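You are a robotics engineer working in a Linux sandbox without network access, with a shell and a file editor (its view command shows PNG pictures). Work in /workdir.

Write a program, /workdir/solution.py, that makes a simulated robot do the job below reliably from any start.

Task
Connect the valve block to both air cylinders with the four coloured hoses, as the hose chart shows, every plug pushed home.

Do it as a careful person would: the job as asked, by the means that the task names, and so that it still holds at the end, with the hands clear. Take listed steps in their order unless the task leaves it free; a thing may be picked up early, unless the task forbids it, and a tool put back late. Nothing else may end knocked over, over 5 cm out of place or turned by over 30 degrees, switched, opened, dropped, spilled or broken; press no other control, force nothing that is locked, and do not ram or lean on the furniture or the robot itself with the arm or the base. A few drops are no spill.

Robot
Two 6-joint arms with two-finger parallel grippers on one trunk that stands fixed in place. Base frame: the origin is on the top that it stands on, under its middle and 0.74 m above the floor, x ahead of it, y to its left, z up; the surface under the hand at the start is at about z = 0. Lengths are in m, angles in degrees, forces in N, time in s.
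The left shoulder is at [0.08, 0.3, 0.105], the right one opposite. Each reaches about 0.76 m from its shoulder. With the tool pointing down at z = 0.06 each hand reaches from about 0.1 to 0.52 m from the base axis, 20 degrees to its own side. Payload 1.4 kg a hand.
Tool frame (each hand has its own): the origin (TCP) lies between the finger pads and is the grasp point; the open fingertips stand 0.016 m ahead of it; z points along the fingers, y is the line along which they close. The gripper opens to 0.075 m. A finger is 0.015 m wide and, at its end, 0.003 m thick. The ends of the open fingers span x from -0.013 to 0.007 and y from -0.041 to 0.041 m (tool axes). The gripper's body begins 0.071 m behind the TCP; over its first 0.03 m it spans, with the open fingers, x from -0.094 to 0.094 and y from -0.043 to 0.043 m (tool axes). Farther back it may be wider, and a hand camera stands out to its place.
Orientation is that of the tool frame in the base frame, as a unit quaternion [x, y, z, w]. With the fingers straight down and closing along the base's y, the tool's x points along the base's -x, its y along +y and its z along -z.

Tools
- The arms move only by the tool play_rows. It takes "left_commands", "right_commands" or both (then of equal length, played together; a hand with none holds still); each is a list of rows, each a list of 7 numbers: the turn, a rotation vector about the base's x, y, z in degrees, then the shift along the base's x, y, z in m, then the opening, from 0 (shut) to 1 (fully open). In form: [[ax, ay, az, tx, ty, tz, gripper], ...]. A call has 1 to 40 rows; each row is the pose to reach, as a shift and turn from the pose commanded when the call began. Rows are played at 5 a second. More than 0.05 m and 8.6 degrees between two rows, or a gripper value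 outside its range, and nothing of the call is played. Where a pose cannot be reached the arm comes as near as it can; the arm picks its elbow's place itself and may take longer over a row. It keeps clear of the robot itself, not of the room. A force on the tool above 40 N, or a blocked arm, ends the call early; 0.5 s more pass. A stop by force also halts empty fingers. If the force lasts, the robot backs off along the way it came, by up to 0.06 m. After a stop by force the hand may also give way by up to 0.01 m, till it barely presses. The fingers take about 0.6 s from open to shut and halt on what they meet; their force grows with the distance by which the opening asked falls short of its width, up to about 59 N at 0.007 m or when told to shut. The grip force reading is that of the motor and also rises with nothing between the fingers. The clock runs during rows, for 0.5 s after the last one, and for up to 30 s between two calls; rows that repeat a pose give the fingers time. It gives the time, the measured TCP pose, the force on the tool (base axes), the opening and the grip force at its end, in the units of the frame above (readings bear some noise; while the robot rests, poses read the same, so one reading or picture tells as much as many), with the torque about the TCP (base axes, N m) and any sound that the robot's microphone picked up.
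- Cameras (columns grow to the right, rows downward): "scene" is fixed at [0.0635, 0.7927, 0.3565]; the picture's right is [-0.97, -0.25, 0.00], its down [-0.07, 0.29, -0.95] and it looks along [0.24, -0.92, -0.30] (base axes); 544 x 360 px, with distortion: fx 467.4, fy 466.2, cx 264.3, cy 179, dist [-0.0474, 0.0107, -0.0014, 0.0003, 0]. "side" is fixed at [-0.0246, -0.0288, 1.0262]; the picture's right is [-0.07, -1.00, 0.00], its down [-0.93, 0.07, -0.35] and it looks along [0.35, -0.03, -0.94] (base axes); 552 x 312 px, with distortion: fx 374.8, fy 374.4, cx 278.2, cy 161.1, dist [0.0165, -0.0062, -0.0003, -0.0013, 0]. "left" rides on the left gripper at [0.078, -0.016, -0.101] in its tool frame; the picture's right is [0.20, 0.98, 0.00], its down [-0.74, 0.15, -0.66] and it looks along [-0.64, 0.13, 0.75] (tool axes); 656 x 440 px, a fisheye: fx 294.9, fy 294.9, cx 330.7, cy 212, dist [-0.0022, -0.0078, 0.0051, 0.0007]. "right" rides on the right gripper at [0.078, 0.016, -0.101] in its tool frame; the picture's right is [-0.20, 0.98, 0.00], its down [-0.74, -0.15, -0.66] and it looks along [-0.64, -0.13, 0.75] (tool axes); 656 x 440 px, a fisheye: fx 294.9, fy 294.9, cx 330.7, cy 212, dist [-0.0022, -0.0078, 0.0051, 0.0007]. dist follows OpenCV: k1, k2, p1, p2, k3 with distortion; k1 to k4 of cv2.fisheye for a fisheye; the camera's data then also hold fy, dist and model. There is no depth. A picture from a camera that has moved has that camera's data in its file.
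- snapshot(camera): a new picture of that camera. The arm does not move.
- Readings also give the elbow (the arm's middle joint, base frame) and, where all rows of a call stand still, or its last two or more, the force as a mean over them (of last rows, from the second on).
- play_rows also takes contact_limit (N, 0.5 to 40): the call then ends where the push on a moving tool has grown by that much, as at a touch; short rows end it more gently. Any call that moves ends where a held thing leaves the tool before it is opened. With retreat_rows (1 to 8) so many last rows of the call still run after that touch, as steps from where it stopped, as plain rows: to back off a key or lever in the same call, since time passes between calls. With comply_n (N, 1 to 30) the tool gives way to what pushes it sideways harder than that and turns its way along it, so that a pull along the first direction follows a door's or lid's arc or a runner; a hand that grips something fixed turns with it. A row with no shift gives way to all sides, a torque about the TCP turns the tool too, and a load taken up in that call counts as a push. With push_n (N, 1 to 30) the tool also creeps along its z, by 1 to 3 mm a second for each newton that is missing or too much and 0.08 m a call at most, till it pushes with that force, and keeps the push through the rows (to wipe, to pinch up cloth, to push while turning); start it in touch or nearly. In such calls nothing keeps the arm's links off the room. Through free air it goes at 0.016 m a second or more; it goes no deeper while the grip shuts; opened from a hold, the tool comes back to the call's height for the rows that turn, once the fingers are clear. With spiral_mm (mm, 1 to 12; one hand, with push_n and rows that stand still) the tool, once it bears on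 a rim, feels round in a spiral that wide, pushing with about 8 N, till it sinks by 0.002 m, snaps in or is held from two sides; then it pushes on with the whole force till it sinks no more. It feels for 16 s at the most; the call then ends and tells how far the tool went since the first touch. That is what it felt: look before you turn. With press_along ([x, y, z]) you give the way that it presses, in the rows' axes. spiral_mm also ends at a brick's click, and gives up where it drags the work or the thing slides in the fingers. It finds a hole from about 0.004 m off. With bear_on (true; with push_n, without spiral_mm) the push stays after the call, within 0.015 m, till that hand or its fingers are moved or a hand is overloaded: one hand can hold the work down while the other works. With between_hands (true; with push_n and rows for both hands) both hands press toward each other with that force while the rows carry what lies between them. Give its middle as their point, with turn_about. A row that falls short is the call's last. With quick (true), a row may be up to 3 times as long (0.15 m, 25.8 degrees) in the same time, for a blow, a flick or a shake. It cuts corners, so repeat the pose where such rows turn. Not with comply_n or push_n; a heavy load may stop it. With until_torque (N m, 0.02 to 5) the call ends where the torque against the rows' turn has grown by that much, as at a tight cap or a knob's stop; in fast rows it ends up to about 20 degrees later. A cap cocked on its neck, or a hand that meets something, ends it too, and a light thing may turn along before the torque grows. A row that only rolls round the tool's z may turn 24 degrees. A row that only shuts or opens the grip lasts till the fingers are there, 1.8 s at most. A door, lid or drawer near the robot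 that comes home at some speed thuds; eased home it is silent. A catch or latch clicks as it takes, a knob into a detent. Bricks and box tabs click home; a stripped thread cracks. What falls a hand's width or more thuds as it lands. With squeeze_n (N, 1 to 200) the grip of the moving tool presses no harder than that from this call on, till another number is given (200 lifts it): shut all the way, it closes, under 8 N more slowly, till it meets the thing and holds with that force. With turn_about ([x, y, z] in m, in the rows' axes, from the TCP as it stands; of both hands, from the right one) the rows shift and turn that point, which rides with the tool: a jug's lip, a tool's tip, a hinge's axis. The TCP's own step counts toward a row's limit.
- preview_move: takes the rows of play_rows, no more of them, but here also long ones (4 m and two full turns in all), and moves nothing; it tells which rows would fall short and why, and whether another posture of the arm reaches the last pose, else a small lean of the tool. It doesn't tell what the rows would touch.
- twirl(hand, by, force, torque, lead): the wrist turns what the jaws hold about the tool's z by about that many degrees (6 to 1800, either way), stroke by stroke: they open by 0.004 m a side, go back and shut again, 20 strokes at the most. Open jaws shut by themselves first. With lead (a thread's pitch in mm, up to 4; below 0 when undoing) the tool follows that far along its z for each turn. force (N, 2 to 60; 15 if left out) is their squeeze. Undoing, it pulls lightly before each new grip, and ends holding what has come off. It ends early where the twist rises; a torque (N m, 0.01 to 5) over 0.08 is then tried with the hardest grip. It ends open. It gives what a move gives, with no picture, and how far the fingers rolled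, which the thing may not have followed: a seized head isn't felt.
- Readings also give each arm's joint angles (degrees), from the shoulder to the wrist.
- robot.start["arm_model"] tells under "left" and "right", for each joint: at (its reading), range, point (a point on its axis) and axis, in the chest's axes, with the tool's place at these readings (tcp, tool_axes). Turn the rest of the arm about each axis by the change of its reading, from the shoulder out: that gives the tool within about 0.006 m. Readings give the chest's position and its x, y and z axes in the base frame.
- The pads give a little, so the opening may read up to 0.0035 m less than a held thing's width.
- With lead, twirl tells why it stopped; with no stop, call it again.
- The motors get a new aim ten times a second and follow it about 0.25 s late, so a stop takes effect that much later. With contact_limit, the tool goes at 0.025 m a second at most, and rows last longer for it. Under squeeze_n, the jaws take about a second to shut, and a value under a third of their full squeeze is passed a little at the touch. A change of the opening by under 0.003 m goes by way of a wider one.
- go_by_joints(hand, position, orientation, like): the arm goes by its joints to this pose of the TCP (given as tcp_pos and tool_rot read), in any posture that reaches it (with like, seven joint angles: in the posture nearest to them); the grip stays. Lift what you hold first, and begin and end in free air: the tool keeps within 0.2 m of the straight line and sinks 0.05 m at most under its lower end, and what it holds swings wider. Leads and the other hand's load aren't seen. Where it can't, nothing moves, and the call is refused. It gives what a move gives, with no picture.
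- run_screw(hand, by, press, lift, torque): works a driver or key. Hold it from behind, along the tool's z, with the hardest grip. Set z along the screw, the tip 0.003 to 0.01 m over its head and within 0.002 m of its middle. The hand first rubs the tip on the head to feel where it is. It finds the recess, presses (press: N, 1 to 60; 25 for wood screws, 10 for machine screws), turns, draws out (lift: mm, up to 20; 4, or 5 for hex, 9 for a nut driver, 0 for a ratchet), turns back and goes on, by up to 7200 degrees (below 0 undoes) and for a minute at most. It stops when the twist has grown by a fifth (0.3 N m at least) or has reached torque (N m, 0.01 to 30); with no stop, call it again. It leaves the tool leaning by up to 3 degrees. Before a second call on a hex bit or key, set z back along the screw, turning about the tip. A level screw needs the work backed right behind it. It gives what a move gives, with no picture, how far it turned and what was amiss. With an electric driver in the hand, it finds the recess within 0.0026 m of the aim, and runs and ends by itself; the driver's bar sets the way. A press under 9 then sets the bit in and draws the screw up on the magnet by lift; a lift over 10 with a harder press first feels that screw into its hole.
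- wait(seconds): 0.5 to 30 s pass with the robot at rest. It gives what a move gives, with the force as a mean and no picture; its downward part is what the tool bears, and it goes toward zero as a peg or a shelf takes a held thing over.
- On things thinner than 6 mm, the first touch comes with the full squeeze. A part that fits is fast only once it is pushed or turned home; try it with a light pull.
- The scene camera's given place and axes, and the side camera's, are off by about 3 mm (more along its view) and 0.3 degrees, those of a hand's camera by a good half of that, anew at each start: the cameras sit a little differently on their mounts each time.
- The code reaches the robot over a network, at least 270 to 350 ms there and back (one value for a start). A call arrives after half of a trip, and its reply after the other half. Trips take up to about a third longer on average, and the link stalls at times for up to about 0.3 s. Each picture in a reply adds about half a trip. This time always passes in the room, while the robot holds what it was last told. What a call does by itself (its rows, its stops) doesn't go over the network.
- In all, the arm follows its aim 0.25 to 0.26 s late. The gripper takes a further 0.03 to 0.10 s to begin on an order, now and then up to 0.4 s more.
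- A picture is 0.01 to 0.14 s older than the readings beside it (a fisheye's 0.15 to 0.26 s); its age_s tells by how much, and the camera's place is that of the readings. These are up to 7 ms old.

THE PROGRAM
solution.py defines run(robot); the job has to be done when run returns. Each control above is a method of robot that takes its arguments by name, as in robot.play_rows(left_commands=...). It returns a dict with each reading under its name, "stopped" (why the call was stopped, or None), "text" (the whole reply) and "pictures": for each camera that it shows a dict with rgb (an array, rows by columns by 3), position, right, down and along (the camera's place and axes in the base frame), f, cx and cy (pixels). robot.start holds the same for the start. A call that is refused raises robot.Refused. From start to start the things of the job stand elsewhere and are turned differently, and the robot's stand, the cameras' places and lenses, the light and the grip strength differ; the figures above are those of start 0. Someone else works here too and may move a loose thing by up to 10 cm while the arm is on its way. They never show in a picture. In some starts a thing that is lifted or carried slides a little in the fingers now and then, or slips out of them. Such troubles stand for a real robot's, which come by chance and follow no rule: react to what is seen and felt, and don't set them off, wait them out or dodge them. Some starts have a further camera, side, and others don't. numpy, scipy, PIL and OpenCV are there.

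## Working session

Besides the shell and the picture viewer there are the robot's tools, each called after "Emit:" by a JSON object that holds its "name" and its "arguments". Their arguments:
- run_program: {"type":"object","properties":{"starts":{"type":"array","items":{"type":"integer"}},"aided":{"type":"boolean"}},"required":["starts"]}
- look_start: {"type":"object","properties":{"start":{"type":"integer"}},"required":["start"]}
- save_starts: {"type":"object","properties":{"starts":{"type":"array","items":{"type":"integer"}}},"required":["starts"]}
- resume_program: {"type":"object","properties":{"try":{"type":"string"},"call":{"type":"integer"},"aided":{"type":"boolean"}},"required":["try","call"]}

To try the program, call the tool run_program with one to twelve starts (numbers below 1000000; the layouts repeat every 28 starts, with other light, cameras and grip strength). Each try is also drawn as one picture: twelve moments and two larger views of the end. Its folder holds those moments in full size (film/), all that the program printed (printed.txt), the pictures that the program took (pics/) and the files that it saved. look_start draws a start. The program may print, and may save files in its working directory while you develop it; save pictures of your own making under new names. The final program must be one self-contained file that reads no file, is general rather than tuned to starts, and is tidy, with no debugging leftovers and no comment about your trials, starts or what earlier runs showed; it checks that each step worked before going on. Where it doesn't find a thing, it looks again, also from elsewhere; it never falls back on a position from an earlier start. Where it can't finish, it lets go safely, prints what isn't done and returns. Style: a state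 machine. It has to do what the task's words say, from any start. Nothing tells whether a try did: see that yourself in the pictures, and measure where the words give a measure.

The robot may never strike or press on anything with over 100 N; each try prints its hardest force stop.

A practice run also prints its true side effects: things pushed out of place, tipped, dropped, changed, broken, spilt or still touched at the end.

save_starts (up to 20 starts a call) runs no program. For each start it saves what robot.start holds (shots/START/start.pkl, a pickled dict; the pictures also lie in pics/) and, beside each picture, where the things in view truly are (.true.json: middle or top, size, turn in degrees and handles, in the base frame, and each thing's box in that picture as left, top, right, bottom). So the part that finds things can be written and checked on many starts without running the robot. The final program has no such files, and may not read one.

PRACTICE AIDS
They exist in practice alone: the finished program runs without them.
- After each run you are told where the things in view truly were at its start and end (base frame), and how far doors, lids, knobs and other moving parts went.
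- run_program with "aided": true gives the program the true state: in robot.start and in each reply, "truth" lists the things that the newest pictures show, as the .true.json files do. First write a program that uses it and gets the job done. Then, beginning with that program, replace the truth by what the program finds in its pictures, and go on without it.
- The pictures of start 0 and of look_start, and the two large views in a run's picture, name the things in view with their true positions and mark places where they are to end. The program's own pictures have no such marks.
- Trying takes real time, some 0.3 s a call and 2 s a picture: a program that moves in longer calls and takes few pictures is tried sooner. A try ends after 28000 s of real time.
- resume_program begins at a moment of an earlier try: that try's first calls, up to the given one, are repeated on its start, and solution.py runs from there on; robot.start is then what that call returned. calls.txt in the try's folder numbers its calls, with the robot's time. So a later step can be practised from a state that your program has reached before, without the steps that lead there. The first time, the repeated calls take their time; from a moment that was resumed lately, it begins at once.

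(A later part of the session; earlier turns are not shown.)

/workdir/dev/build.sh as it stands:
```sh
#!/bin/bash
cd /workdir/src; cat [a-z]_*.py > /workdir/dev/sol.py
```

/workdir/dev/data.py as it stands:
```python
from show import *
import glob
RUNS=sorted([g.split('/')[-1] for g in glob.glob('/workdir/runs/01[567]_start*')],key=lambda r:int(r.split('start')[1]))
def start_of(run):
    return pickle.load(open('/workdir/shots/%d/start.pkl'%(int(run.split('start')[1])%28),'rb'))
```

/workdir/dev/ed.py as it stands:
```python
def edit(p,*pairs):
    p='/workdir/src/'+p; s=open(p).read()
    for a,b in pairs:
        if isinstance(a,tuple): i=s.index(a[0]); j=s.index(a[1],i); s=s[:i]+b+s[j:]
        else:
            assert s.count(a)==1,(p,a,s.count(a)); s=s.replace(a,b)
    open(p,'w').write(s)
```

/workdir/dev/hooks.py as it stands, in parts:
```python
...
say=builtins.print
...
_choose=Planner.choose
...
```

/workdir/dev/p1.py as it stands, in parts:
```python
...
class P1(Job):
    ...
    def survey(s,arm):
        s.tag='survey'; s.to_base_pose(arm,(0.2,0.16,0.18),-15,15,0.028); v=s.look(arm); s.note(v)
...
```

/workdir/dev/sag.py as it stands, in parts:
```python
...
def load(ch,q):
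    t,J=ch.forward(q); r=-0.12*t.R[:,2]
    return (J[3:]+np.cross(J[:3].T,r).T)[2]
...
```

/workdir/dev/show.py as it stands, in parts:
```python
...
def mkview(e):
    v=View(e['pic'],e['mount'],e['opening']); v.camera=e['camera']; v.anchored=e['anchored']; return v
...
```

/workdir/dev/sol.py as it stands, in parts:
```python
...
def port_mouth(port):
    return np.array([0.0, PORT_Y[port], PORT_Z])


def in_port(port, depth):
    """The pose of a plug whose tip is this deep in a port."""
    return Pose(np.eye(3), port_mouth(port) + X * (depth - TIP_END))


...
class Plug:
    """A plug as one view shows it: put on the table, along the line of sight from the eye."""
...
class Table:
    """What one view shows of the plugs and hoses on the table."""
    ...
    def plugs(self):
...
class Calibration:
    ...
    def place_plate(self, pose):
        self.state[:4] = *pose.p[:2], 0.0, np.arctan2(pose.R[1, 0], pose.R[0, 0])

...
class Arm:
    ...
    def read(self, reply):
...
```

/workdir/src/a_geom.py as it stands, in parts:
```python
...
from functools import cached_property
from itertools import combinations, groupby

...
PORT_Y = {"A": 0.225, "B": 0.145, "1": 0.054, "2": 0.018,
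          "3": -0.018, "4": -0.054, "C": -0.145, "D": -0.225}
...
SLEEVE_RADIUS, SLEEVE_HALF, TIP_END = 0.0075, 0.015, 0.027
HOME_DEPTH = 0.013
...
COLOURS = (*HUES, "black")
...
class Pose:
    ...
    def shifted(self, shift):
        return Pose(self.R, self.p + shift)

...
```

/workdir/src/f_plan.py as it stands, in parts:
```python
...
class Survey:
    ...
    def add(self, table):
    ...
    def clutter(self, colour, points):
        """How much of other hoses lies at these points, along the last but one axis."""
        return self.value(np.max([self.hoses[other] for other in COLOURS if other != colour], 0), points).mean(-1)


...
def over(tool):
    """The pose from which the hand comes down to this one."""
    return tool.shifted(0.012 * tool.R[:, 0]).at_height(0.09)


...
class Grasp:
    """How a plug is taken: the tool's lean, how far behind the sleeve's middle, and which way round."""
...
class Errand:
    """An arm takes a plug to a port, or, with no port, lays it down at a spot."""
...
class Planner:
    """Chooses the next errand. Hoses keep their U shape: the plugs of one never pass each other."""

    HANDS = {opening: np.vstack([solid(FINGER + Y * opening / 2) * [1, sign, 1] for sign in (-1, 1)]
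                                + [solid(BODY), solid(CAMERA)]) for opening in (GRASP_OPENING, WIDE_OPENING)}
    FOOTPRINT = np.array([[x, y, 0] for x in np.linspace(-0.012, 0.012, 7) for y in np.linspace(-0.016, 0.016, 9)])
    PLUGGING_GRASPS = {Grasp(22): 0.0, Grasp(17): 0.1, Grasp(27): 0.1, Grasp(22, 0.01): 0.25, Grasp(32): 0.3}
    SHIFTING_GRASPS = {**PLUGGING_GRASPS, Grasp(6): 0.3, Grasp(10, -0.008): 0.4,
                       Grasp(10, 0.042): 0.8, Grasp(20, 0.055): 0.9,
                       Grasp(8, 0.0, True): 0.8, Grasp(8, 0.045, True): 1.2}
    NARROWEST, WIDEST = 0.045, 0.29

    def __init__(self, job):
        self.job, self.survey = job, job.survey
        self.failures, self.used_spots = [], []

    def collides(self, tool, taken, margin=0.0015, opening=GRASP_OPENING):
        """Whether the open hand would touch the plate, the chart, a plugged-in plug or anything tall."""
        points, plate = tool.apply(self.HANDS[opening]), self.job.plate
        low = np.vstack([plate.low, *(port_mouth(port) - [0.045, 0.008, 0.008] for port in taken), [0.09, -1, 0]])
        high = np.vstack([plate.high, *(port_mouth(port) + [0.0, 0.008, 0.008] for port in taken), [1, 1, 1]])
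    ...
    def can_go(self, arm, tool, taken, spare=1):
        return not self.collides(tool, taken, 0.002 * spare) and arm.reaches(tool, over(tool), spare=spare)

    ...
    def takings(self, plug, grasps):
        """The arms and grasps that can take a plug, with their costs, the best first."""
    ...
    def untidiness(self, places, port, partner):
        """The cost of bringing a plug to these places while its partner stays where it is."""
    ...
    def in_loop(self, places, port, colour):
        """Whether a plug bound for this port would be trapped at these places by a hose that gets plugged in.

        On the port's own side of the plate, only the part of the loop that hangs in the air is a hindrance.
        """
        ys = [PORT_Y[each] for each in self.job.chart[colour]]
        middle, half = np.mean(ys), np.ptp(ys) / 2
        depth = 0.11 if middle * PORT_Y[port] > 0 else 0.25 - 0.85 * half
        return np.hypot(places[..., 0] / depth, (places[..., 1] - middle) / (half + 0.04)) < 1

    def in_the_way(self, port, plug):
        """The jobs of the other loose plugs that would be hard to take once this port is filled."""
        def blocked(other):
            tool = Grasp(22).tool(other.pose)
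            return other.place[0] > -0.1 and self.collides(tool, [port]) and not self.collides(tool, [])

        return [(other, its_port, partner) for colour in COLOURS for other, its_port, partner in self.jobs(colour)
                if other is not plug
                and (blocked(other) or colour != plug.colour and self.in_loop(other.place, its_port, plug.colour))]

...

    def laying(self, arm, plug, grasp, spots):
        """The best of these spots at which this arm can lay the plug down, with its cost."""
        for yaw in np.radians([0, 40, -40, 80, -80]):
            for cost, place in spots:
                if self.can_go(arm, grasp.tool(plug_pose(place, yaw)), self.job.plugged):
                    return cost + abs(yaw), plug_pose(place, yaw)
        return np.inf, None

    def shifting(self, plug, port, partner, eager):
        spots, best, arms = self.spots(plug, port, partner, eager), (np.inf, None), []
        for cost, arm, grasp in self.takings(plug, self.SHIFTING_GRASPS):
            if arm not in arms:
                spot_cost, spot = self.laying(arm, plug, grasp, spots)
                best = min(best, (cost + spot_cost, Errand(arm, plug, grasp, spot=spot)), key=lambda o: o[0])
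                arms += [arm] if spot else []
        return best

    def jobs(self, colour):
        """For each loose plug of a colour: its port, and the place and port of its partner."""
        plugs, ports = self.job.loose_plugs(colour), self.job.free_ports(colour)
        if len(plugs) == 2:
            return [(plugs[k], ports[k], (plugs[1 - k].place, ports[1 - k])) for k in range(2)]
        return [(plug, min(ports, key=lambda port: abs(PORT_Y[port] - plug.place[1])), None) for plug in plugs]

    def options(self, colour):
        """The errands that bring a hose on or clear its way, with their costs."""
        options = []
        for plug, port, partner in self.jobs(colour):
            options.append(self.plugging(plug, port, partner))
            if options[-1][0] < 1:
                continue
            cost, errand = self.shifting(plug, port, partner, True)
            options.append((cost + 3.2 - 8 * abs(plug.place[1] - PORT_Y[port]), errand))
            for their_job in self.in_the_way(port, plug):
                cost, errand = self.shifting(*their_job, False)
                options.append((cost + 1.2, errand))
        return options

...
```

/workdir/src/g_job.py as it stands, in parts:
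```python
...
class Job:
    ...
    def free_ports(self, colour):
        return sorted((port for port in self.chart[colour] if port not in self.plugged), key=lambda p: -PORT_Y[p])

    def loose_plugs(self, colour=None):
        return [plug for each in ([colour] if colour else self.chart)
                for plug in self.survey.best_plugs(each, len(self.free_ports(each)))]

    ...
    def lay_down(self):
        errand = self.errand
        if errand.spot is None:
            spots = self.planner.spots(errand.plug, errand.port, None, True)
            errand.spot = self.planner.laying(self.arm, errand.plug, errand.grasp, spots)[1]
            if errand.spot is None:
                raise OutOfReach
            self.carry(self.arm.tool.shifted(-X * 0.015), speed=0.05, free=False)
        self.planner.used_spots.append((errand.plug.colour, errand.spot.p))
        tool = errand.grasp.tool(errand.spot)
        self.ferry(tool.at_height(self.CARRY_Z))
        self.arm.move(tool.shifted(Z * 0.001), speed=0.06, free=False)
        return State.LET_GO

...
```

```bash
cd /workdir/dev && cat > e.py <<'EOF'
from ed import edit
edit('a_geom.py',("from itertools import combinations, groupby","from itertools import combinations, groupby, permutations"))
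edit('f_plan.py',
('''    NARROWEST, WIDEST = 0.045, 0.29
''','''    NARROWEST, WIDEST = 0.045, 0.29
    MOST_CLEARINGS = 4
'''),
('''        self.failures, self.used_spots = [], []
''','''        self.failures, self.used_spots = [], []
        self.clearings = Counter()
        self.current = None
'''),
(('    def in_the_way(self, port, plug):','    def laying(self'),'''    def in_the_way(self, colour, other_colour):
        """The jobs of another hose whose plugs would be hard to take once this hose is plugged in."""
        def blocked(plug):
            tool = Grasp(22).tool(plug.pose)
            return plug.place[0] > -0.1 and self.collides(tool, self.job.free_ports(colour)) and not self.collides(tool, [])

        if self.clearings[other_colour] >= self.MOST_CLEARINGS:
            return []
        return [(plug, port, partner) for plug, port, partner in self.jobs(other_colour)
                if self.in_loop(plug.place, port, colour) or blocked(plug)]

    def hindrance(self, colour, later_colour):
        """The cost of doing a hose before another one: plugs to be cleared away, and plugs to be passed over."""
        passed = [(plug.place[1] - other.place[1]) * (PORT_Y[port] - other.place[1]) < 0
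                  for plug, port, _ in self.jobs(colour) for other in self.job.loose_plugs(later_colour)]
        return len(self.in_the_way(colour, later_colour)) + 0.3 * sum(passed)

    def orders(self):
        """For each loose hose, the best order of hoses that begins with it, with its cost; the best first."""
        colours = [colour for colour in COLOURS if self.jobs(colour)]
        hindrances = {pair: self.hindrance(*pair) for pair in permutations(colours, 2)}
        best = [min((sum(hindrances[pair] for pair in combinations(order, 2)), order)
                    for order in permutations(colours) if order[0] == colour) for colour in colours]
        return sorted((cost + len(self.job.free_ports(order[0])) + (order[0] != self.current), order)
                      for cost, order in best)

    def plugging(self, plug, port, partner):
        for cost, arm, grasp in self.takings(plug, self.PLUGGING_GRASPS):
            if self.can_go(arm, grasp.tool(in_port(port, HOME_DEPTH)), self.job.plugged):
                return cost + float(self.untidiness(in_port(port, 0).p, port, partner)), Errand(arm, plug, grasp, port)
        return np.inf, None

    def spots(self, plug, port, partner, earlier=()):
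        """Free places for a plug with their costs, the best first.

        They are near to its port or, if other hoses are to be done earlier, just out of their way.
        """
        places = np.stack(np.meshgrid(np.arange(-0.25, -0.105, 0.01), np.arange(-0.3, 0.301, 0.01), SLEEVE_RADIUS),
                          -1).reshape(-1, 3)
        moved, to_go = np.linalg.norm(places - plug.place, axis=1), np.abs(places[:, 1] - PORT_Y[port])
        cost = 6 * self.survey.clutter(plug.colour, places[:, None] + self.FOOTPRINT * [2.5, 1.4, 1])
        cost += self.untidiness(places, port, partner) + 2 * np.abs(places[:, 0] + 0.14) + 2 * (moved < 0.04)
        cost += 5 * moved + to_go if earlier else 8 * to_go
        for colour in earlier:
            cost += (3 if colour == earlier[0] else 1) * self.in_loop(places + X * 0.02, port, colour)
        for colour, place in self.used_spots:
            cost += 0.7 * (colour == plug.colour) * (np.linalg.norm(places - place, axis=1) < 0.04)
        for other in self.job.loose_plugs():
            if other is not plug:
                cost += 40 * np.maximum(0.05 - np.linalg.norm(places - other.place, axis=1), 0)
        return [(cost[k], places[k]) for k in np.argsort(cost)[:240:3]]

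'''),
('''    def shifting(self, plug, port, partner, eager):
        spots, best, arms = self.spots(plug, port, partner, eager), (np.inf, None), []''','''    def shifting(self, plug, port, partner, earlier=()):
        spots, best, arms = self.spots(plug, port, partner, earlier), (np.inf, None), []'''),
)
s=open('/workdir/src/f_plan.py').read()
i=s.index('    def options(self, colour):')
s=s[:i]+'''    def options(self, order):
        """The errands that bring the first of these hoses on or clear its way, with their costs."""
        options, obstacles = [], 0
        for k in range(1, len(order)):
            for job in self.in_the_way(order[0], order[k]):
                cost, errand = self.shifting(*job, order[:k])
                options.append((cost - 0.5, errand))
                obstacles += 1
        for plug, port, partner in self.jobs(order[0]):
            cost, errand = self.plugging(plug, port, partner)
            options.append((cost + 3 * min(obstacles, 1), errand))
            if cost > 1:
                cost, errand = self.shifting(plug, port, partner)
                options.append((cost + 3.2 - 8 * abs(plug.place[1] - PORT_Y[port]) + 2 * min(obstacles, 1), errand))
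        return options

    def choose(self):
        """The cheapest errand, counting what it costs to do its hose before the others."""
        best_cost, best = np.inf, None
        for order_cost, order in self.orders():
            if order_cost + 1 < best_cost:
                cost, errand = min(self.options(order), key=lambda option: option[0])
                if order_cost + cost < best_cost:
                    best_cost, best, self.current = order_cost + cost, errand, order[0]
        if best and best.plug.colour != self.current:
            self.clearings[best.plug.colour] += 1
        return best
'''
open('/workdir/src/f_plan.py','w').write(s)
edit('g_job.py',("errand.plug, errand.port, None, True)","errand.plug, errand.port, None)"))
EOF
python3 e.py && bash build.sh && cat > offplan.py <<'EOF'
# offline: planner on the logged survey views, with a crude model of what errands do
from data import *
import types
S=pickle.load(open('set.pkl','rb'))
def one(k):
    L=[e for e in S if int(e['run'].split('start')[1])%28==k and e['tag'] in('survey','find')]
    if not L: return '%d none'%k
    robot=types.SimpleNamespace(start=start_of(L[0]['run']),n=0); job=Job(robot); job.chart={"red":"1B","blue":"2A","yellow":"3D","black":"4C"}; job.calibration.place_plate(L[-1]['plate'])
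    for e in L: job.survey.add(Table(mkview(e),{}))
    out='%d: '%k+' '.join('%s(%d,%d)'%(p.colour[:3],p.place[0]*100,p.place[1]*100) for p in job.loose_plugs())+'\n   '
    t=time.time()
    for n in range(22):
        if len(job.plugged)==8: break
        e=_choose(job.planner)
        if not e: out+='NONE'; break
        job.arm=e.arm
        c=e.plug.colour; job.survey.plugs.remove(e.plug); job.survey.hoses[c]*=0
        if e.port: job.plugged[e.port]=c; out+='%s%s '%(e.arm.side[0],e.port); goal=port_mouth(e.port)-X*0.02
        else:
            job.planner.used_spots.append((c,e.spot.p)); job.survey.plugs.append(Plug(c,e.spot)); goal=e.spot.p
            out+='%s:%s%s(%d>%d,%d) '%(e.arm.side[0],c[:3],'' if c==job.planner.current else '!',e.plug.place[1]*100,round(e.spot.p[0]*100),round(e.spot.p[1]*100))
        for p in job.loose_plugs(c):
            d=(goal-p.place)*[1,1,0]; n=np.linalg.norm(d)
            if n>0.3: p.pose=p.pose.shifted(d*(1-0.3/n)); p.place=p.pose.p
    return out+'%.0fs'%(time.time()-t)
from hooks import _choose
if __name__=='__main__':
    from multiprocessing import Pool
    with Pool(4) as p:
        for o in p.imap(one,map(int,sys.argv[1:])): say(o)
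EOF
nproc; OMP_NUM_THREADS=1 timeout 570 python3 offplan.py $(seq 0 27)
```

```text
2
0: red(-17,-14) red(-15,-22) blu(-6,8) blu(-8,1) yel(-13,25) yel(-16,18) bla(-5,-2) bla(-5,-10)
   r4 rC r2 lA r:red(-14>-14,6) r:red(-22>-14,1) rB r1 l:yel(18>-14,-3) l:yel(25>-15,3) rD r3 15s
1: red(-15,-15) red(-12,-22) blu(-15,0) blu(-14,-8) yel(-13,23) yel(-12,15) bla(-5,4) bla(-6,-3)
   r:red!(-15>-11,-18) r:blu!(-8>-21,-14) rC r4 r:red!(-17>-17,-18) l:yel(15>-12,-5) l:yel(23>-11,2) rD r3 l:blu(0>-14,14) l2 lA r:red(-17>-14,6) r:red(-22>-14,1) lB l1 33s
2: red(-17,-17) red(-12,-23) blu(-9,13) blu(-8,5) yel(-4,30) yel(-4,22) bla(-10,-2) bla(-11,-10)
   r4 rC l:yel!(22>-11,25) l2 lA l:yel(25>-11,2) l:yel(30>-14,7) rD r3 r:red(-17>-14,5) r:red(-23>-14,0) lB l1 18s
3: red(-10,-20) red(-6,-27) blu(-10,11) blu(-11,2) yel(-12,26) yel(-14,19) bla(-5,3) bla(-6,-5)
   rC r4 r2 lA r:red(-20>-12,1) r:red(-27>-14,-4) lB l1 l:yel(19>-14,-2) l:yel(26>-14,3) rD r3 16s
4: red(-13,-8) red(-12,-16) blu(-6,14) blu(-7,6) yel(-17,14) bla(-9,-1) bla(-7,-8)
   l2 lA l:yel!(14>-18,4) lB l1 lC l4 l3 NONE26s
5: red(-16,-15) red(-20,-22) blu(-10,9) blu(-10,1) yel(-5,24) yel(-8,17) bla(-11,-4) bla(-9,-11)
   r4 rC l:yel(17>-14,-3) l3 rD r2 lA l:red(-15>-14,6) r:red(-22>-14,1) lB l1 12s
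6: red(-7,-17) red(-6,-25) blu(-8,10) blu(-8,3) yel(-5,15) yel(-7,7) bla(-5,-4) bla(-8,-12)
   r:red!(-17>-16,-20) rC r4 r:red!(-25>-11,-25) r:yel(7>-13,-13) l3 rD r2 lA r:red(-19>-13,4) r:red(-24>-14,-1) lB l1 17s
7: red(-6,-21) red(-5,-29) blu(-10,11) blu(-10,3) yel(-10,26) yel(-11,18) bla(-7,-2) bla(-10,-9)
   rC r4 l:yel!(18>-16,20) l2 lA r:red(-21>-11,-1) r:red(-29>-14,-6) lB l1 l:yel(20>-14,-2) l:yel(26>-14,3) rD r3 15s
8: red(-19,-6) red(-21,-16) blu(-7,9) blu(-9,1) yel(-18,14) yel(-16,6) bla(-12,-2) bla(-14,-10)
   rC r4 r2 lA l:yel(6>-14,-14) l3 rD l:red(-6>-15,12) l1 lB 13s
9: red(-4,-20) red(-9,-26) blu(-13,13) blu(-11,5) yel(-9,27) yel(-9,19) bla(-8,0) bla(-8,-7)
   rC r4 l:yel!(19>-17,18) l2 lA r:red(-20>-12,2) r:red(-26>-14,-3) lB l1 l:yel(18>-14,-1) l:yel(27>-14,4) rD r3 20s
10: red(-10,-22) red(-6,-29) blu(-5,10) yel(-15,14) bla(-12,5) bla(-14,-2)
   lC l4 l:red!(-22>-15,-22) l3 l2 l:red(-21>-12,-1) l:red(-29>-14,-6) lB l1 NONE11s
11: red(-6,-8) red(-5,-15) blu(-11,9) blu(-11,1) yel(-5,27) yel(-7,19) bla(-4,4) bla(-4,-3)
   r:red!(-15>-11,-20) r:red!(-8>-20,-15) rC r4 l:yel!(19>-16,20) l2 lA l:red(-14>-13,9) r1 lB l:yel(20>-12,-1) l:yel(27>-14,4) rD r3 20s
12: red(-7,-21) red(-9,-28) blu(-10,8) blu(-5,2) yel(-17,21) yel(-12,15) bla(-6,-3) bla(-10,-10)
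   rC l4 l:red!(-21>-13,-23) l:yel(15>-14,-7) l2 lA l:red(-22>-12,0) r:red(-28>-18,-4) lB l1 l:yel(-6>-18,-5) l:yel(-4>-13,-3) l:yel(-2>-21,-2) l:yel(-1>-13,1) l:yel(1>-14,-11) l:yel(18>-17,-1) l3 rD 34s
13: red(-7,-18) red(-8,-26) blu(-8,13) blu(-6,6) yel(-8,30) yel(-4,23) bla(-7,-4) bla(-5,-12)
   r4 rC l:yel!(23>-11,25) l2 lA r:red(-18>-14,2) r:red(-26>-14,-3) lB l1 l:yel(25>-14,2) l:yel(30>-14,7) rD r3 16s
14: red(-16,-17) red(-14,-25) blu(-12,10) blu(-15,2) yel(-12,23) yel(-14,15) bla(-7,-2) bla(-5,-10)
   r4 rC r:yel!(15>-18,18) r2 lA r:yel(18>-14,-6) l:yel(23>-14,-1) rD r3 r:red(-17>-14,3) r:red(-25>-14,-2) rB r1 20s
15: red(-15,-6) red(-13,-13) blu(-11,9) blu(-9,1) yel(-9,22) yel(-11,15) bla(-5,-2) bla(-4,-10)
   l:yel!(15>-14,18) lB r1 rC r4 l:yel(18>-13,-6) l3 rD r2 lA 14s
16: red(-5,-16) red(-5,-24) blu(-7,0) blu(-7,-7) yel(-7,30) yel(-5,23) bla(-10,-3) bla(-12,-11)
   l:yel!(23>-11,26) lA l2 r:red!(-16>-11,-20) r4 rC r:red(-19>-14,3) r:red(-24>-14,-2) lB l1 l:yel(26>-14,3) l:yel(30>-14,8) rD r3 21s
17: red(-18,-8) red(-13,-14) blu(-12,13) blu(-11,5) yel(-5,30) yel(-7,22) bla(-8,-5) bla(-5,-13)
   l:yel!(22>-11,25) lA l2 lB l1 lC l4 l:yel(25>-12,2) l:yel(30>-14,7) rD l3 17s
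18: red(-10,-19) red(-12,-26) blu(-6,16) blu(-6,8) yel(-6,30) yel(-8,22) bla(-8,-1) bla(-6,-9)
   rC r4 l:yel!(22>-13,23) lA l2 r:red(-19>-14,2) r:red(-26>-14,-3) lB l1 l:yel(23>-12,2) l:yel(30>-14,7) rD r3 18s
19: red(-3,-19) red(-4,-27) blu(-8,8) blu(-9,0) yel(-8,29) yel(-11,21) bla(-14,-5) bla(-10,-13)
   rC r4 l:yel!(21>-17,20) lA l2 r:red(-19>-11,1) r:red(-27>-14,-4) lB l1 l:yel(20>-14,1) l:yel(29>-14,6) rD r3 19s
20: red(-7,-19) red(-4,-26) blu(-10,10) blu(-8,2) yel(-16,23) yel(-13,15) bla(-6,-4) bla(-4,-12)
   r4 rC l:yel!(15>-18,16) lA l2 r:red(-19>-13,1) r:red(-26>-14,-4) lB l1 l:yel(16>-14,-5) l3 rD 16s
21: red(-19,-6) red(-19,-13) blu(-17,0) blu(-13,-7) yel(-11,25) yel(-13,18) bla(-7,0) bla(-6,-6)
   r:bla!(0>-11,-2) l:yel!(18>-18,16) lA l2 rC r4 lB l1 l:yel(16>-14,-3) l:yel(25>-14,2) rD r3 26s
22: red(-7,-22) red(-5,-30) blu(-4,0) blu(-8,-7) yel(-11,28) yel(-14,20) bla(-8,-2) bla(-8,-11)
   lA l2 rC r4 r:red(-22>-11,-2) r:red(-30>-14,-7) rB r1 l:yel(20>-14,-1) l:yel(28>-14,4) rD r3 19s
23: red(-13,-15) red(-11,-23) blu(-14,12) blu(-10,6) yel(-6,24) yel(-6,16) bla(-6,-2) bla(-7,-9)
   r:red!(-15>-20,-15) r4 rC l:yel(16>-14,-3) l3 rD r2 lA l:red(-14>-14,5) r:red(-23>-14,0) lB l1 22s
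24: red(-12,-17) red(-15,-24) blu(-6,0) blu(-6,-7) yel(-11,24) yel(-14,16) bla(-12,8) bla(-12,0)
   r:bla!(8>-17,6) l:yel!(16>-18,16) lA l2 rC r4 r:red(-17>-14,4) r:red(-24>-14,-1) lB l1 l:yel(16>-14,-4) l:yel(24>-14,1) rD r3 31s
25: red(-4,-7) red(-8,-14) blu(-15,0) blu(-14,-7) yel(-16,22) yel(-12,14) bla(-4,4) bla(-6,-2)
   l:yel!(14>-18,16) l:bla!(4>-24,9) lA l2 lB l1 rC r:bla(7>-14,-5) r4 l:yel(16>-14,-7) l3 rD 27s
26: red(-14,-18) red(-10,-25) blu(-12,1) blu(-15,-6) yel(-10,26) yel(-11,18) bla(-9,-4) bla(-13,-11)
   l:yel!(18>-16,20) lA l2 l4 rC r:red(-18>-14,3) r:red(-25>-14,-2) lB l1 l:yel(20>-13,-3) l:yel(26>-14,2) rD r3 24s
27: red(-10,-20) red(-7,-27) blu(-14,11) blu(-13,3) yel(-10,25) yel(-13,17) bla(-7,-2) bla(-8,-10)
   rC r4 l:yel!(17>-17,20) l2 lA r:red(-20>-14,1) r:red(-27>-14,-4) lB l1 l:yel(20>-13,-4) l:yel(25>-14,1) rD r3 17s
```

```bash
cd /workdir/dev && cat > e.py <<'EOF'
from ed import edit
edit('f_plan.py',
('''        On the port's own side of the plate, only the part of the loop that hangs in the air is a hindrance.
''','''        If the port is inside the loop, only the part of the loop that hangs in the air is a hindrance.
'''),
("depth = 0.11 if middle * PORT_Y[port] > 0 else","depth = 0.11 if abs(PORT_Y[port] - middle) < half else"))
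EOF
python3 e.py; bash build.sh; cat > o2.py <<'EOF'
import offplan,sys
from offplan import *
_o=Planner.options
def o(s,order):
    r=_o(s,order)
    if len(s.job.plugged)>=int(sys.argv[2]): say(''.join(s.job.plugged),order,[(round(c,1),e and (e.arm.side[0],e.plug.colour[:3],round(e.plug.place[1]*100),e.port or (e.spot and (e.spot.p[:2]*100).round().tolist()),e.grasp.back)) for c,e in r],[(round(c,1),o[0][:3]) for c,o in s.orders()])
    return r
Planner.options=o
say(one(int(sys.argv[1])))
EOF
python3 o2.py 12 2 | cut -c1-300 | head -24
```

```text
C4 ('yellow', 'blue', 'red') [(np.float64(0.4), ('l', 'red', -21, [-13.0, -23.0], 0.006)), (inf, None), (np.float64(inf), None), (np.float64(7.7), ('l', 'yel', 15, 'D', 0.006)), (np.float64(3.7), ('l', 'yel', 15, [-14.0, -7.0], 0.006))] [(np.float64(5.5), 'yel'), (np.float64(5.6), 'blu'), (np.float6
C4 ('yellow', 'blue', 'red') [(inf, None), (np.float64(inf), None), (np.float64(4.7), ('l', 'yel', 15, 'D', 0.006)), (np.float64(1.6), ('l', 'yel', 15, [-14.0, -7.0], 0.006))] [(np.float64(3.2), 'yel'), (np.float64(4.6), 'blu'), (np.float64(8.1), 'red')]
C4 ('yellow', 'blue', 'red') [(inf, None), (np.float64(inf), None), (np.float64(4.7), ('r', 'yel', -7, 'D', 0.006)), (np.float64(4.0), ('l', 'yel', -7, [-18.0, -6.0], 0.006))] [(np.float64(2.6), 'yel'), (np.float64(3.3), 'blu'), (np.float64(6.8), 'red')]
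C4 ('blue', 'yellow', 'red') [(np.float64(0.2), ('l', 'blu', 9, 'A', 0.006)), (np.float64(0.2), ('l', 'blu', 2, '2', 0.006))] [(np.float64(2.6), 'yel'), (np.float64(3.3), 'blu'), (np.float64(6.8), 'red')]
C42 ('blue', 'yellow', 'red') [(np.float64(0.2), ('l', 'blu', 9, 'A', 0.006))] [(np.float64(1.3), 'blu'), (np.float64(3.3), 'yel'), (np.float64(5.2), 'red')]
C42A ('yellow', 'red') [(inf, None), (np.float64(inf), None), (np.float64(4.6), ('r', 'yel', -7, 'D', 0.006)), (np.float64(3.6), ('l', 'yel', -7, [-18.0, -5.0], 0.006))] [(np.float64(3.0), 'yel'), (np.float64(3.6), 'red')]
C42A ('red', 'yellow') [(np.float64(3.9), ('l', 'red', -23, 'B', 0.006)), (np.float64(1.6), ('l', 'red', -23, [-12.0, 0.0], 0.006)), (np.float64(13.9), ('l', 'red', -29, '1', 0.006)), (np.float64(3.3), ('r', 'red', -29, [-14.0, -28.0], 0.006))] [(np.float64(2.0), 'yel'), (np.float64(3.6), 'red')]
C42A ('red', 'yellow') [(np.float64(3.9), ('l', 'red', 0, 'B', 0.006)), (np.float64(3.5), ('l', 'red', 0, [-16.0, -1.0], 0.006)), (np.float64(4.4), ('l', 'red', -29, '1', 0.006)), (np.float64(1.7), ('r', 'red', -29, [-18.0, -4.0], 0.006))] [(np.float64(2.3), 'red'), (np.float64(3.3), 'yel')]
C42A ('red', 'yellow') [(np.float64(0.2), ('l', 'red', 0, 'B', 0.006)), (np.float64(4.2), ('l', 'red', -4, '1', 0.006)), (np.float64(4.0), ('r', 'red', -4, [-14.0, -12.0], 0.006))] [(np.float64(2.0), 'red'), (np.float64(3.3), 'yel')]
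C42AB ('red', 'yellow') [(np.float64(0.2), ('l', 'red', -4, '1', 0.006))] [(np.float64(1.0), 'red'), (np.float64(3.0), 'yel')]
C42AB1 ('yellow',) [(inf, None), (np.float64(inf), None), (np.float64(4.6), ('r', 'yel', -7, 'D', 0.006)), (np.float64(3.6), ('l', 'yel', -7, [-18.0, -5.0], 0.006))] [(3, 'yel')]
C42AB1 ('yellow',) [(inf, None), (np.float64(inf), None), (np.float64(4.6), ('r', 'yel', -5, 'D', 0.006)), (np.float64(3.6), ('l', 'yel', -5, [-13.0, -3.0], 0.006))] [(2, 'yel')]
C42AB1 ('yellow',) [(inf, None), (np.float64(inf), None), (np.float64(4.6), ('r', 'yel', -3, 'D', 0.006)), (np.float64(3.6), ('l', 'yel', -3, [-21.0, -2.0], 0.006))] [(2, 'yel')]
C42AB1 ('yellow',) [(inf, None), (np.float64(inf), None), (np.float64(4.7), ('r', 'yel', -2, 'D', 0.006)), (np.float64(3.7), ('l', 'yel', -2, [-13.0, 1.0], 0.006))] [(2, 'yel')]
C42AB1 ('yellow',) [(inf, None), (np.float64(inf), None), (np.float64(4.6), ('r', 'yel', 1, 'D', 0.006)), (np.float64(3.4), ('l', 'yel', 1, [-14.0, -11.0], 0.006))] [(2, 'yel')]
C42AB1 ('yellow',) [(inf, None), (np.float64(2.2), ('l', 'yel', 19, [-17.0, -1.0], -0.008)), (np.float64(3.9), ('r', 'yel', -11, 'D', 0.006)), (np.float64(4.2), ('l', 'yel', -11, [-17.0, -1.0], 0.006))] [(2, 'yel')]
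C42AB1 ('yellow',) [(np.float64(0.2), ('l', 'yel', -1, '3', 0.006)), (np.float64(0.2), ('r', 'yel', -11, 'D', 0.006))] [(2, 'yel')]
C42AB13 ('yellow',) [(np.float64(0.2), ('r', 'yel', -11, 'D', 0.006))] [(1, 'yel')]
12: red(-7,-21) red(-9,-28) blu(-10,8) blu(-5,2) yel(-17,21) yel(-12,15) bla(-6,-3) bla(-10,-10)
   rC l4 l:red!(-21>-13,-23) l:yel(15>-14,-7) l2 lA l:red(-22>-12,0) r:red(-28>-18,-4) lB l1 l:yel(-6>-18,-5) l:yel(-4>-13,-3) l:yel(-2>-21,-2) l:yel(-1>-13,1) l:yel(1>-14,-11) l:yel(18>-17,-1) l3 rD 21s
```

```bash
cd /workdir/dev && cat > e.py <<'EOF'
from ed import edit
edit('f_plan.py',
('''    def plugging(self, plug, port, partner):''','''    def plugging(self, plug, port):'''),
('''                return cost + float(self.untidiness(in_port(port, 0).p, port, partner)), Errand(arm, plug, grasp, port)''','''                return cost, Errand(arm, plug, grasp, port)'''),
(('        options, obstacles = [], 0','    def choose(self)'),'''        options = [self.shifting(*job, order[:k])
                   for k in range(1, len(order)) for job in self.in_the_way(order[0], order[k])]
        hindered = 3.5 * bool(options)
        for plug, port, partner in self.jobs(order[0]):
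            cost, errand = self.plugging(plug, port)
            untidiness = float(self.untidiness(in_port(port, 0).p, port, partner))
            options.append((cost + untidiness + hindered, errand))
            if cost + untidiness > 1:
                shift_cost, shift = self.shifting(plug, port, partner)
                to_go = abs(plug.place[1] - PORT_Y[port])
                if shift and (cost > 1 or abs(shift.spot.p[1] - PORT_Y[port]) < to_go - 0.04):
                    options.append((shift_cost + 3.2 - 8 * to_go + hindered, shift))
        return options

'''),
("            if order_cost + 1 < best_cost:","            if order_cost + 1.5 < best_cost:"),
)
EOF
python3 e.py; bash build.sh; OMP_NUM_THREADS=1 timeout 570 python3 offplan.py $(seq 0 27) | grep -v 'red(.*bla(' 
```

```text
   r4 rC r2 lA r:red(-14>-14,6) r:red(-22>-14,1) rB r1 l:yel(18>-14,-3) l:yel(25>-15,3) rD r3 20s
   r:red!(-15>-11,-18) r:blu!(-8>-21,-14) rC r4 r:red!(-17>-17,-18) l:yel(15>-12,-5) l:yel(23>-11,2) rD r3 l:blu(0>-14,14) l2 lA r:red(-17>-14,6) r:red(-22>-14,1) lB l1 40s
   r4 rC l:yel!(22>-11,25) l2 lA l:yel(25>-11,2) l:yel(30>-14,7) rD r3 r:red(-17>-14,5) r:red(-23>-14,0) lB l1 28s
   rC r4 r2 lA r:red(-20>-12,1) r:red(-27>-14,-4) lB l1 l:yel(19>-14,-2) l:yel(26>-14,3) rD r3 24s
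   l2 lA l:yel!(14>-18,4) lB l1 lC l4 l3 NONE37s
   r4 rC l:yel(17>-14,-3) l3 rD r2 lA l:red(-15>-14,6) r:red(-22>-14,1) lB l1 19s
   r:red!(-17>-16,-20) rC r4 r:red!(-25>-11,-25) r:yel(7>-13,-13) l3 rD r2 lA r:red(-19>-13,4) r:red(-24>-14,-1) lB l1 25s
   rC r4 l:yel!(18>-16,20) l2 lA r:red(-21>-11,-1) r:red(-29>-14,-6) lB l1 l:yel(20>-14,-2) l:yel(26>-14,3) rD r3 22s
   rC r4 r2 lA l:yel(6>-14,-14) l3 rD l:red(-6>-15,12) l1 lB 16s
   rC r4 l:yel!(19>-17,18) l2 lA r:red(-20>-12,2) r:red(-26>-14,-3) lB l1 l:yel(18>-14,-1) l:yel(27>-14,4) rD r3 28s
   lC l4 l:red!(-22>-15,-22) l3 l2 l:red(-21>-12,-1) l:red(-29>-14,-6) lB l1 NONE19s
   r:red!(-15>-11,-20) r:red!(-8>-20,-15) rC r4 l:yel!(19>-16,20) l2 lA l:red(-14>-13,9) r1 lB l:yel(20>-12,-1) l:yel(27>-14,4) rD r3 31s
   rC l4 l:red!(-21>-13,-23) l:yel(15>-14,-7) l2 lA l:red(-22>-12,0) r:red(-28>-18,-4) lB l1 rD r3 32s
   r4 rC l:yel!(23>-11,25) l2 lA r:red(-18>-14,2) r:red(-26>-14,-3) lB l1 l:yel(25>-14,2) l:yel(30>-14,7) rD r3 26s
   r4 rC r:yel!(15>-18,18) r2 lA r:yel(18>-14,-6) l:yel(23>-14,-1) rD r3 r:red(-17>-14,3) r:red(-25>-14,-2) rB r1 29s
   l:yel!(15>-18,16) l:yel!(22>-18,19) lA l2 lB r1 r4 rC l:yel(16>-16,-10) l3 rD 23s
   l:yel!(23>-11,26) lA l2 r:red!(-16>-11,-20) r4 rC r:red(-19>-14,3) r:red(-24>-14,-2) lB l1 l:yel(26>-14,3) l:yel(30>-14,8) rD r3 35s
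   l:yel!(22>-11,25) lA l2 lB l1 lC l4 l:yel(25>-12,2) l:yel(30>-14,7) rD l3 20s
   rC r4 l:yel!(22>-13,23) lA l2 r:red(-19>-14,2) r:red(-26>-14,-3) lB l1 l:yel(23>-12,2) l:yel(30>-14,7) rD r3 23s
   rC r4 l:yel!(21>-17,20) lA l2 r:red(-19>-11,1) r:red(-27>-14,-4) lB l1 l:yel(20>-14,1) l:yel(29>-14,6) rD r3 25s
   r4 rC l:yel!(15>-18,16) lA l2 r:red(-19>-13,1) r:red(-26>-14,-4) lB l1 l:yel(16>-14,-5) l3 rD 22s
   r:bla!(0>-11,-2) l:yel!(18>-18,16) lA l2 rC r4 lB l1 l:yel(16>-14,-3) l:yel(25>-14,2) rD r3 37s
   lA l2 rC r4 r:red(-22>-11,-2) r:red(-30>-14,-7) rB r1 l:yel(20>-14,-1) l:yel(28>-14,4) rD r3 22s
   r:red!(-15>-20,-15) r4 rC l:yel(16>-14,-3) l3 rD r2 lA l:red(-14>-14,5) r:red(-23>-14,0) lB l1 29s
   r:bla!(8>-17,6) l:yel!(16>-18,16) lA l2 rC r4 r:red(-17>-14,4) r:red(-24>-14,-1) lB l1 l:yel(16>-14,-4) l:yel(24>-14,1) rD r3 41s
   l:yel!(14>-18,16) l:bla!(4>-24,9) lA l2 lB l1 rC r:bla(7>-14,-5) r4 l:yel(16>-14,-7) l3 rD 39s
   l:yel!(18>-16,20) lA l2 l4 rC r:red(-18>-14,3) r:red(-25>-14,-2) lB l1 l:yel(20>-13,-3) l:yel(26>-14,2) rD r3 27s
   rC r4 l:yel!(17>-17,20) l2 lA r:red(-20>-14,1) r:red(-27>-14,-4) lB l1 l:yel(20>-13,-4) l:yel(25>-14,1) rD r3 20s
```

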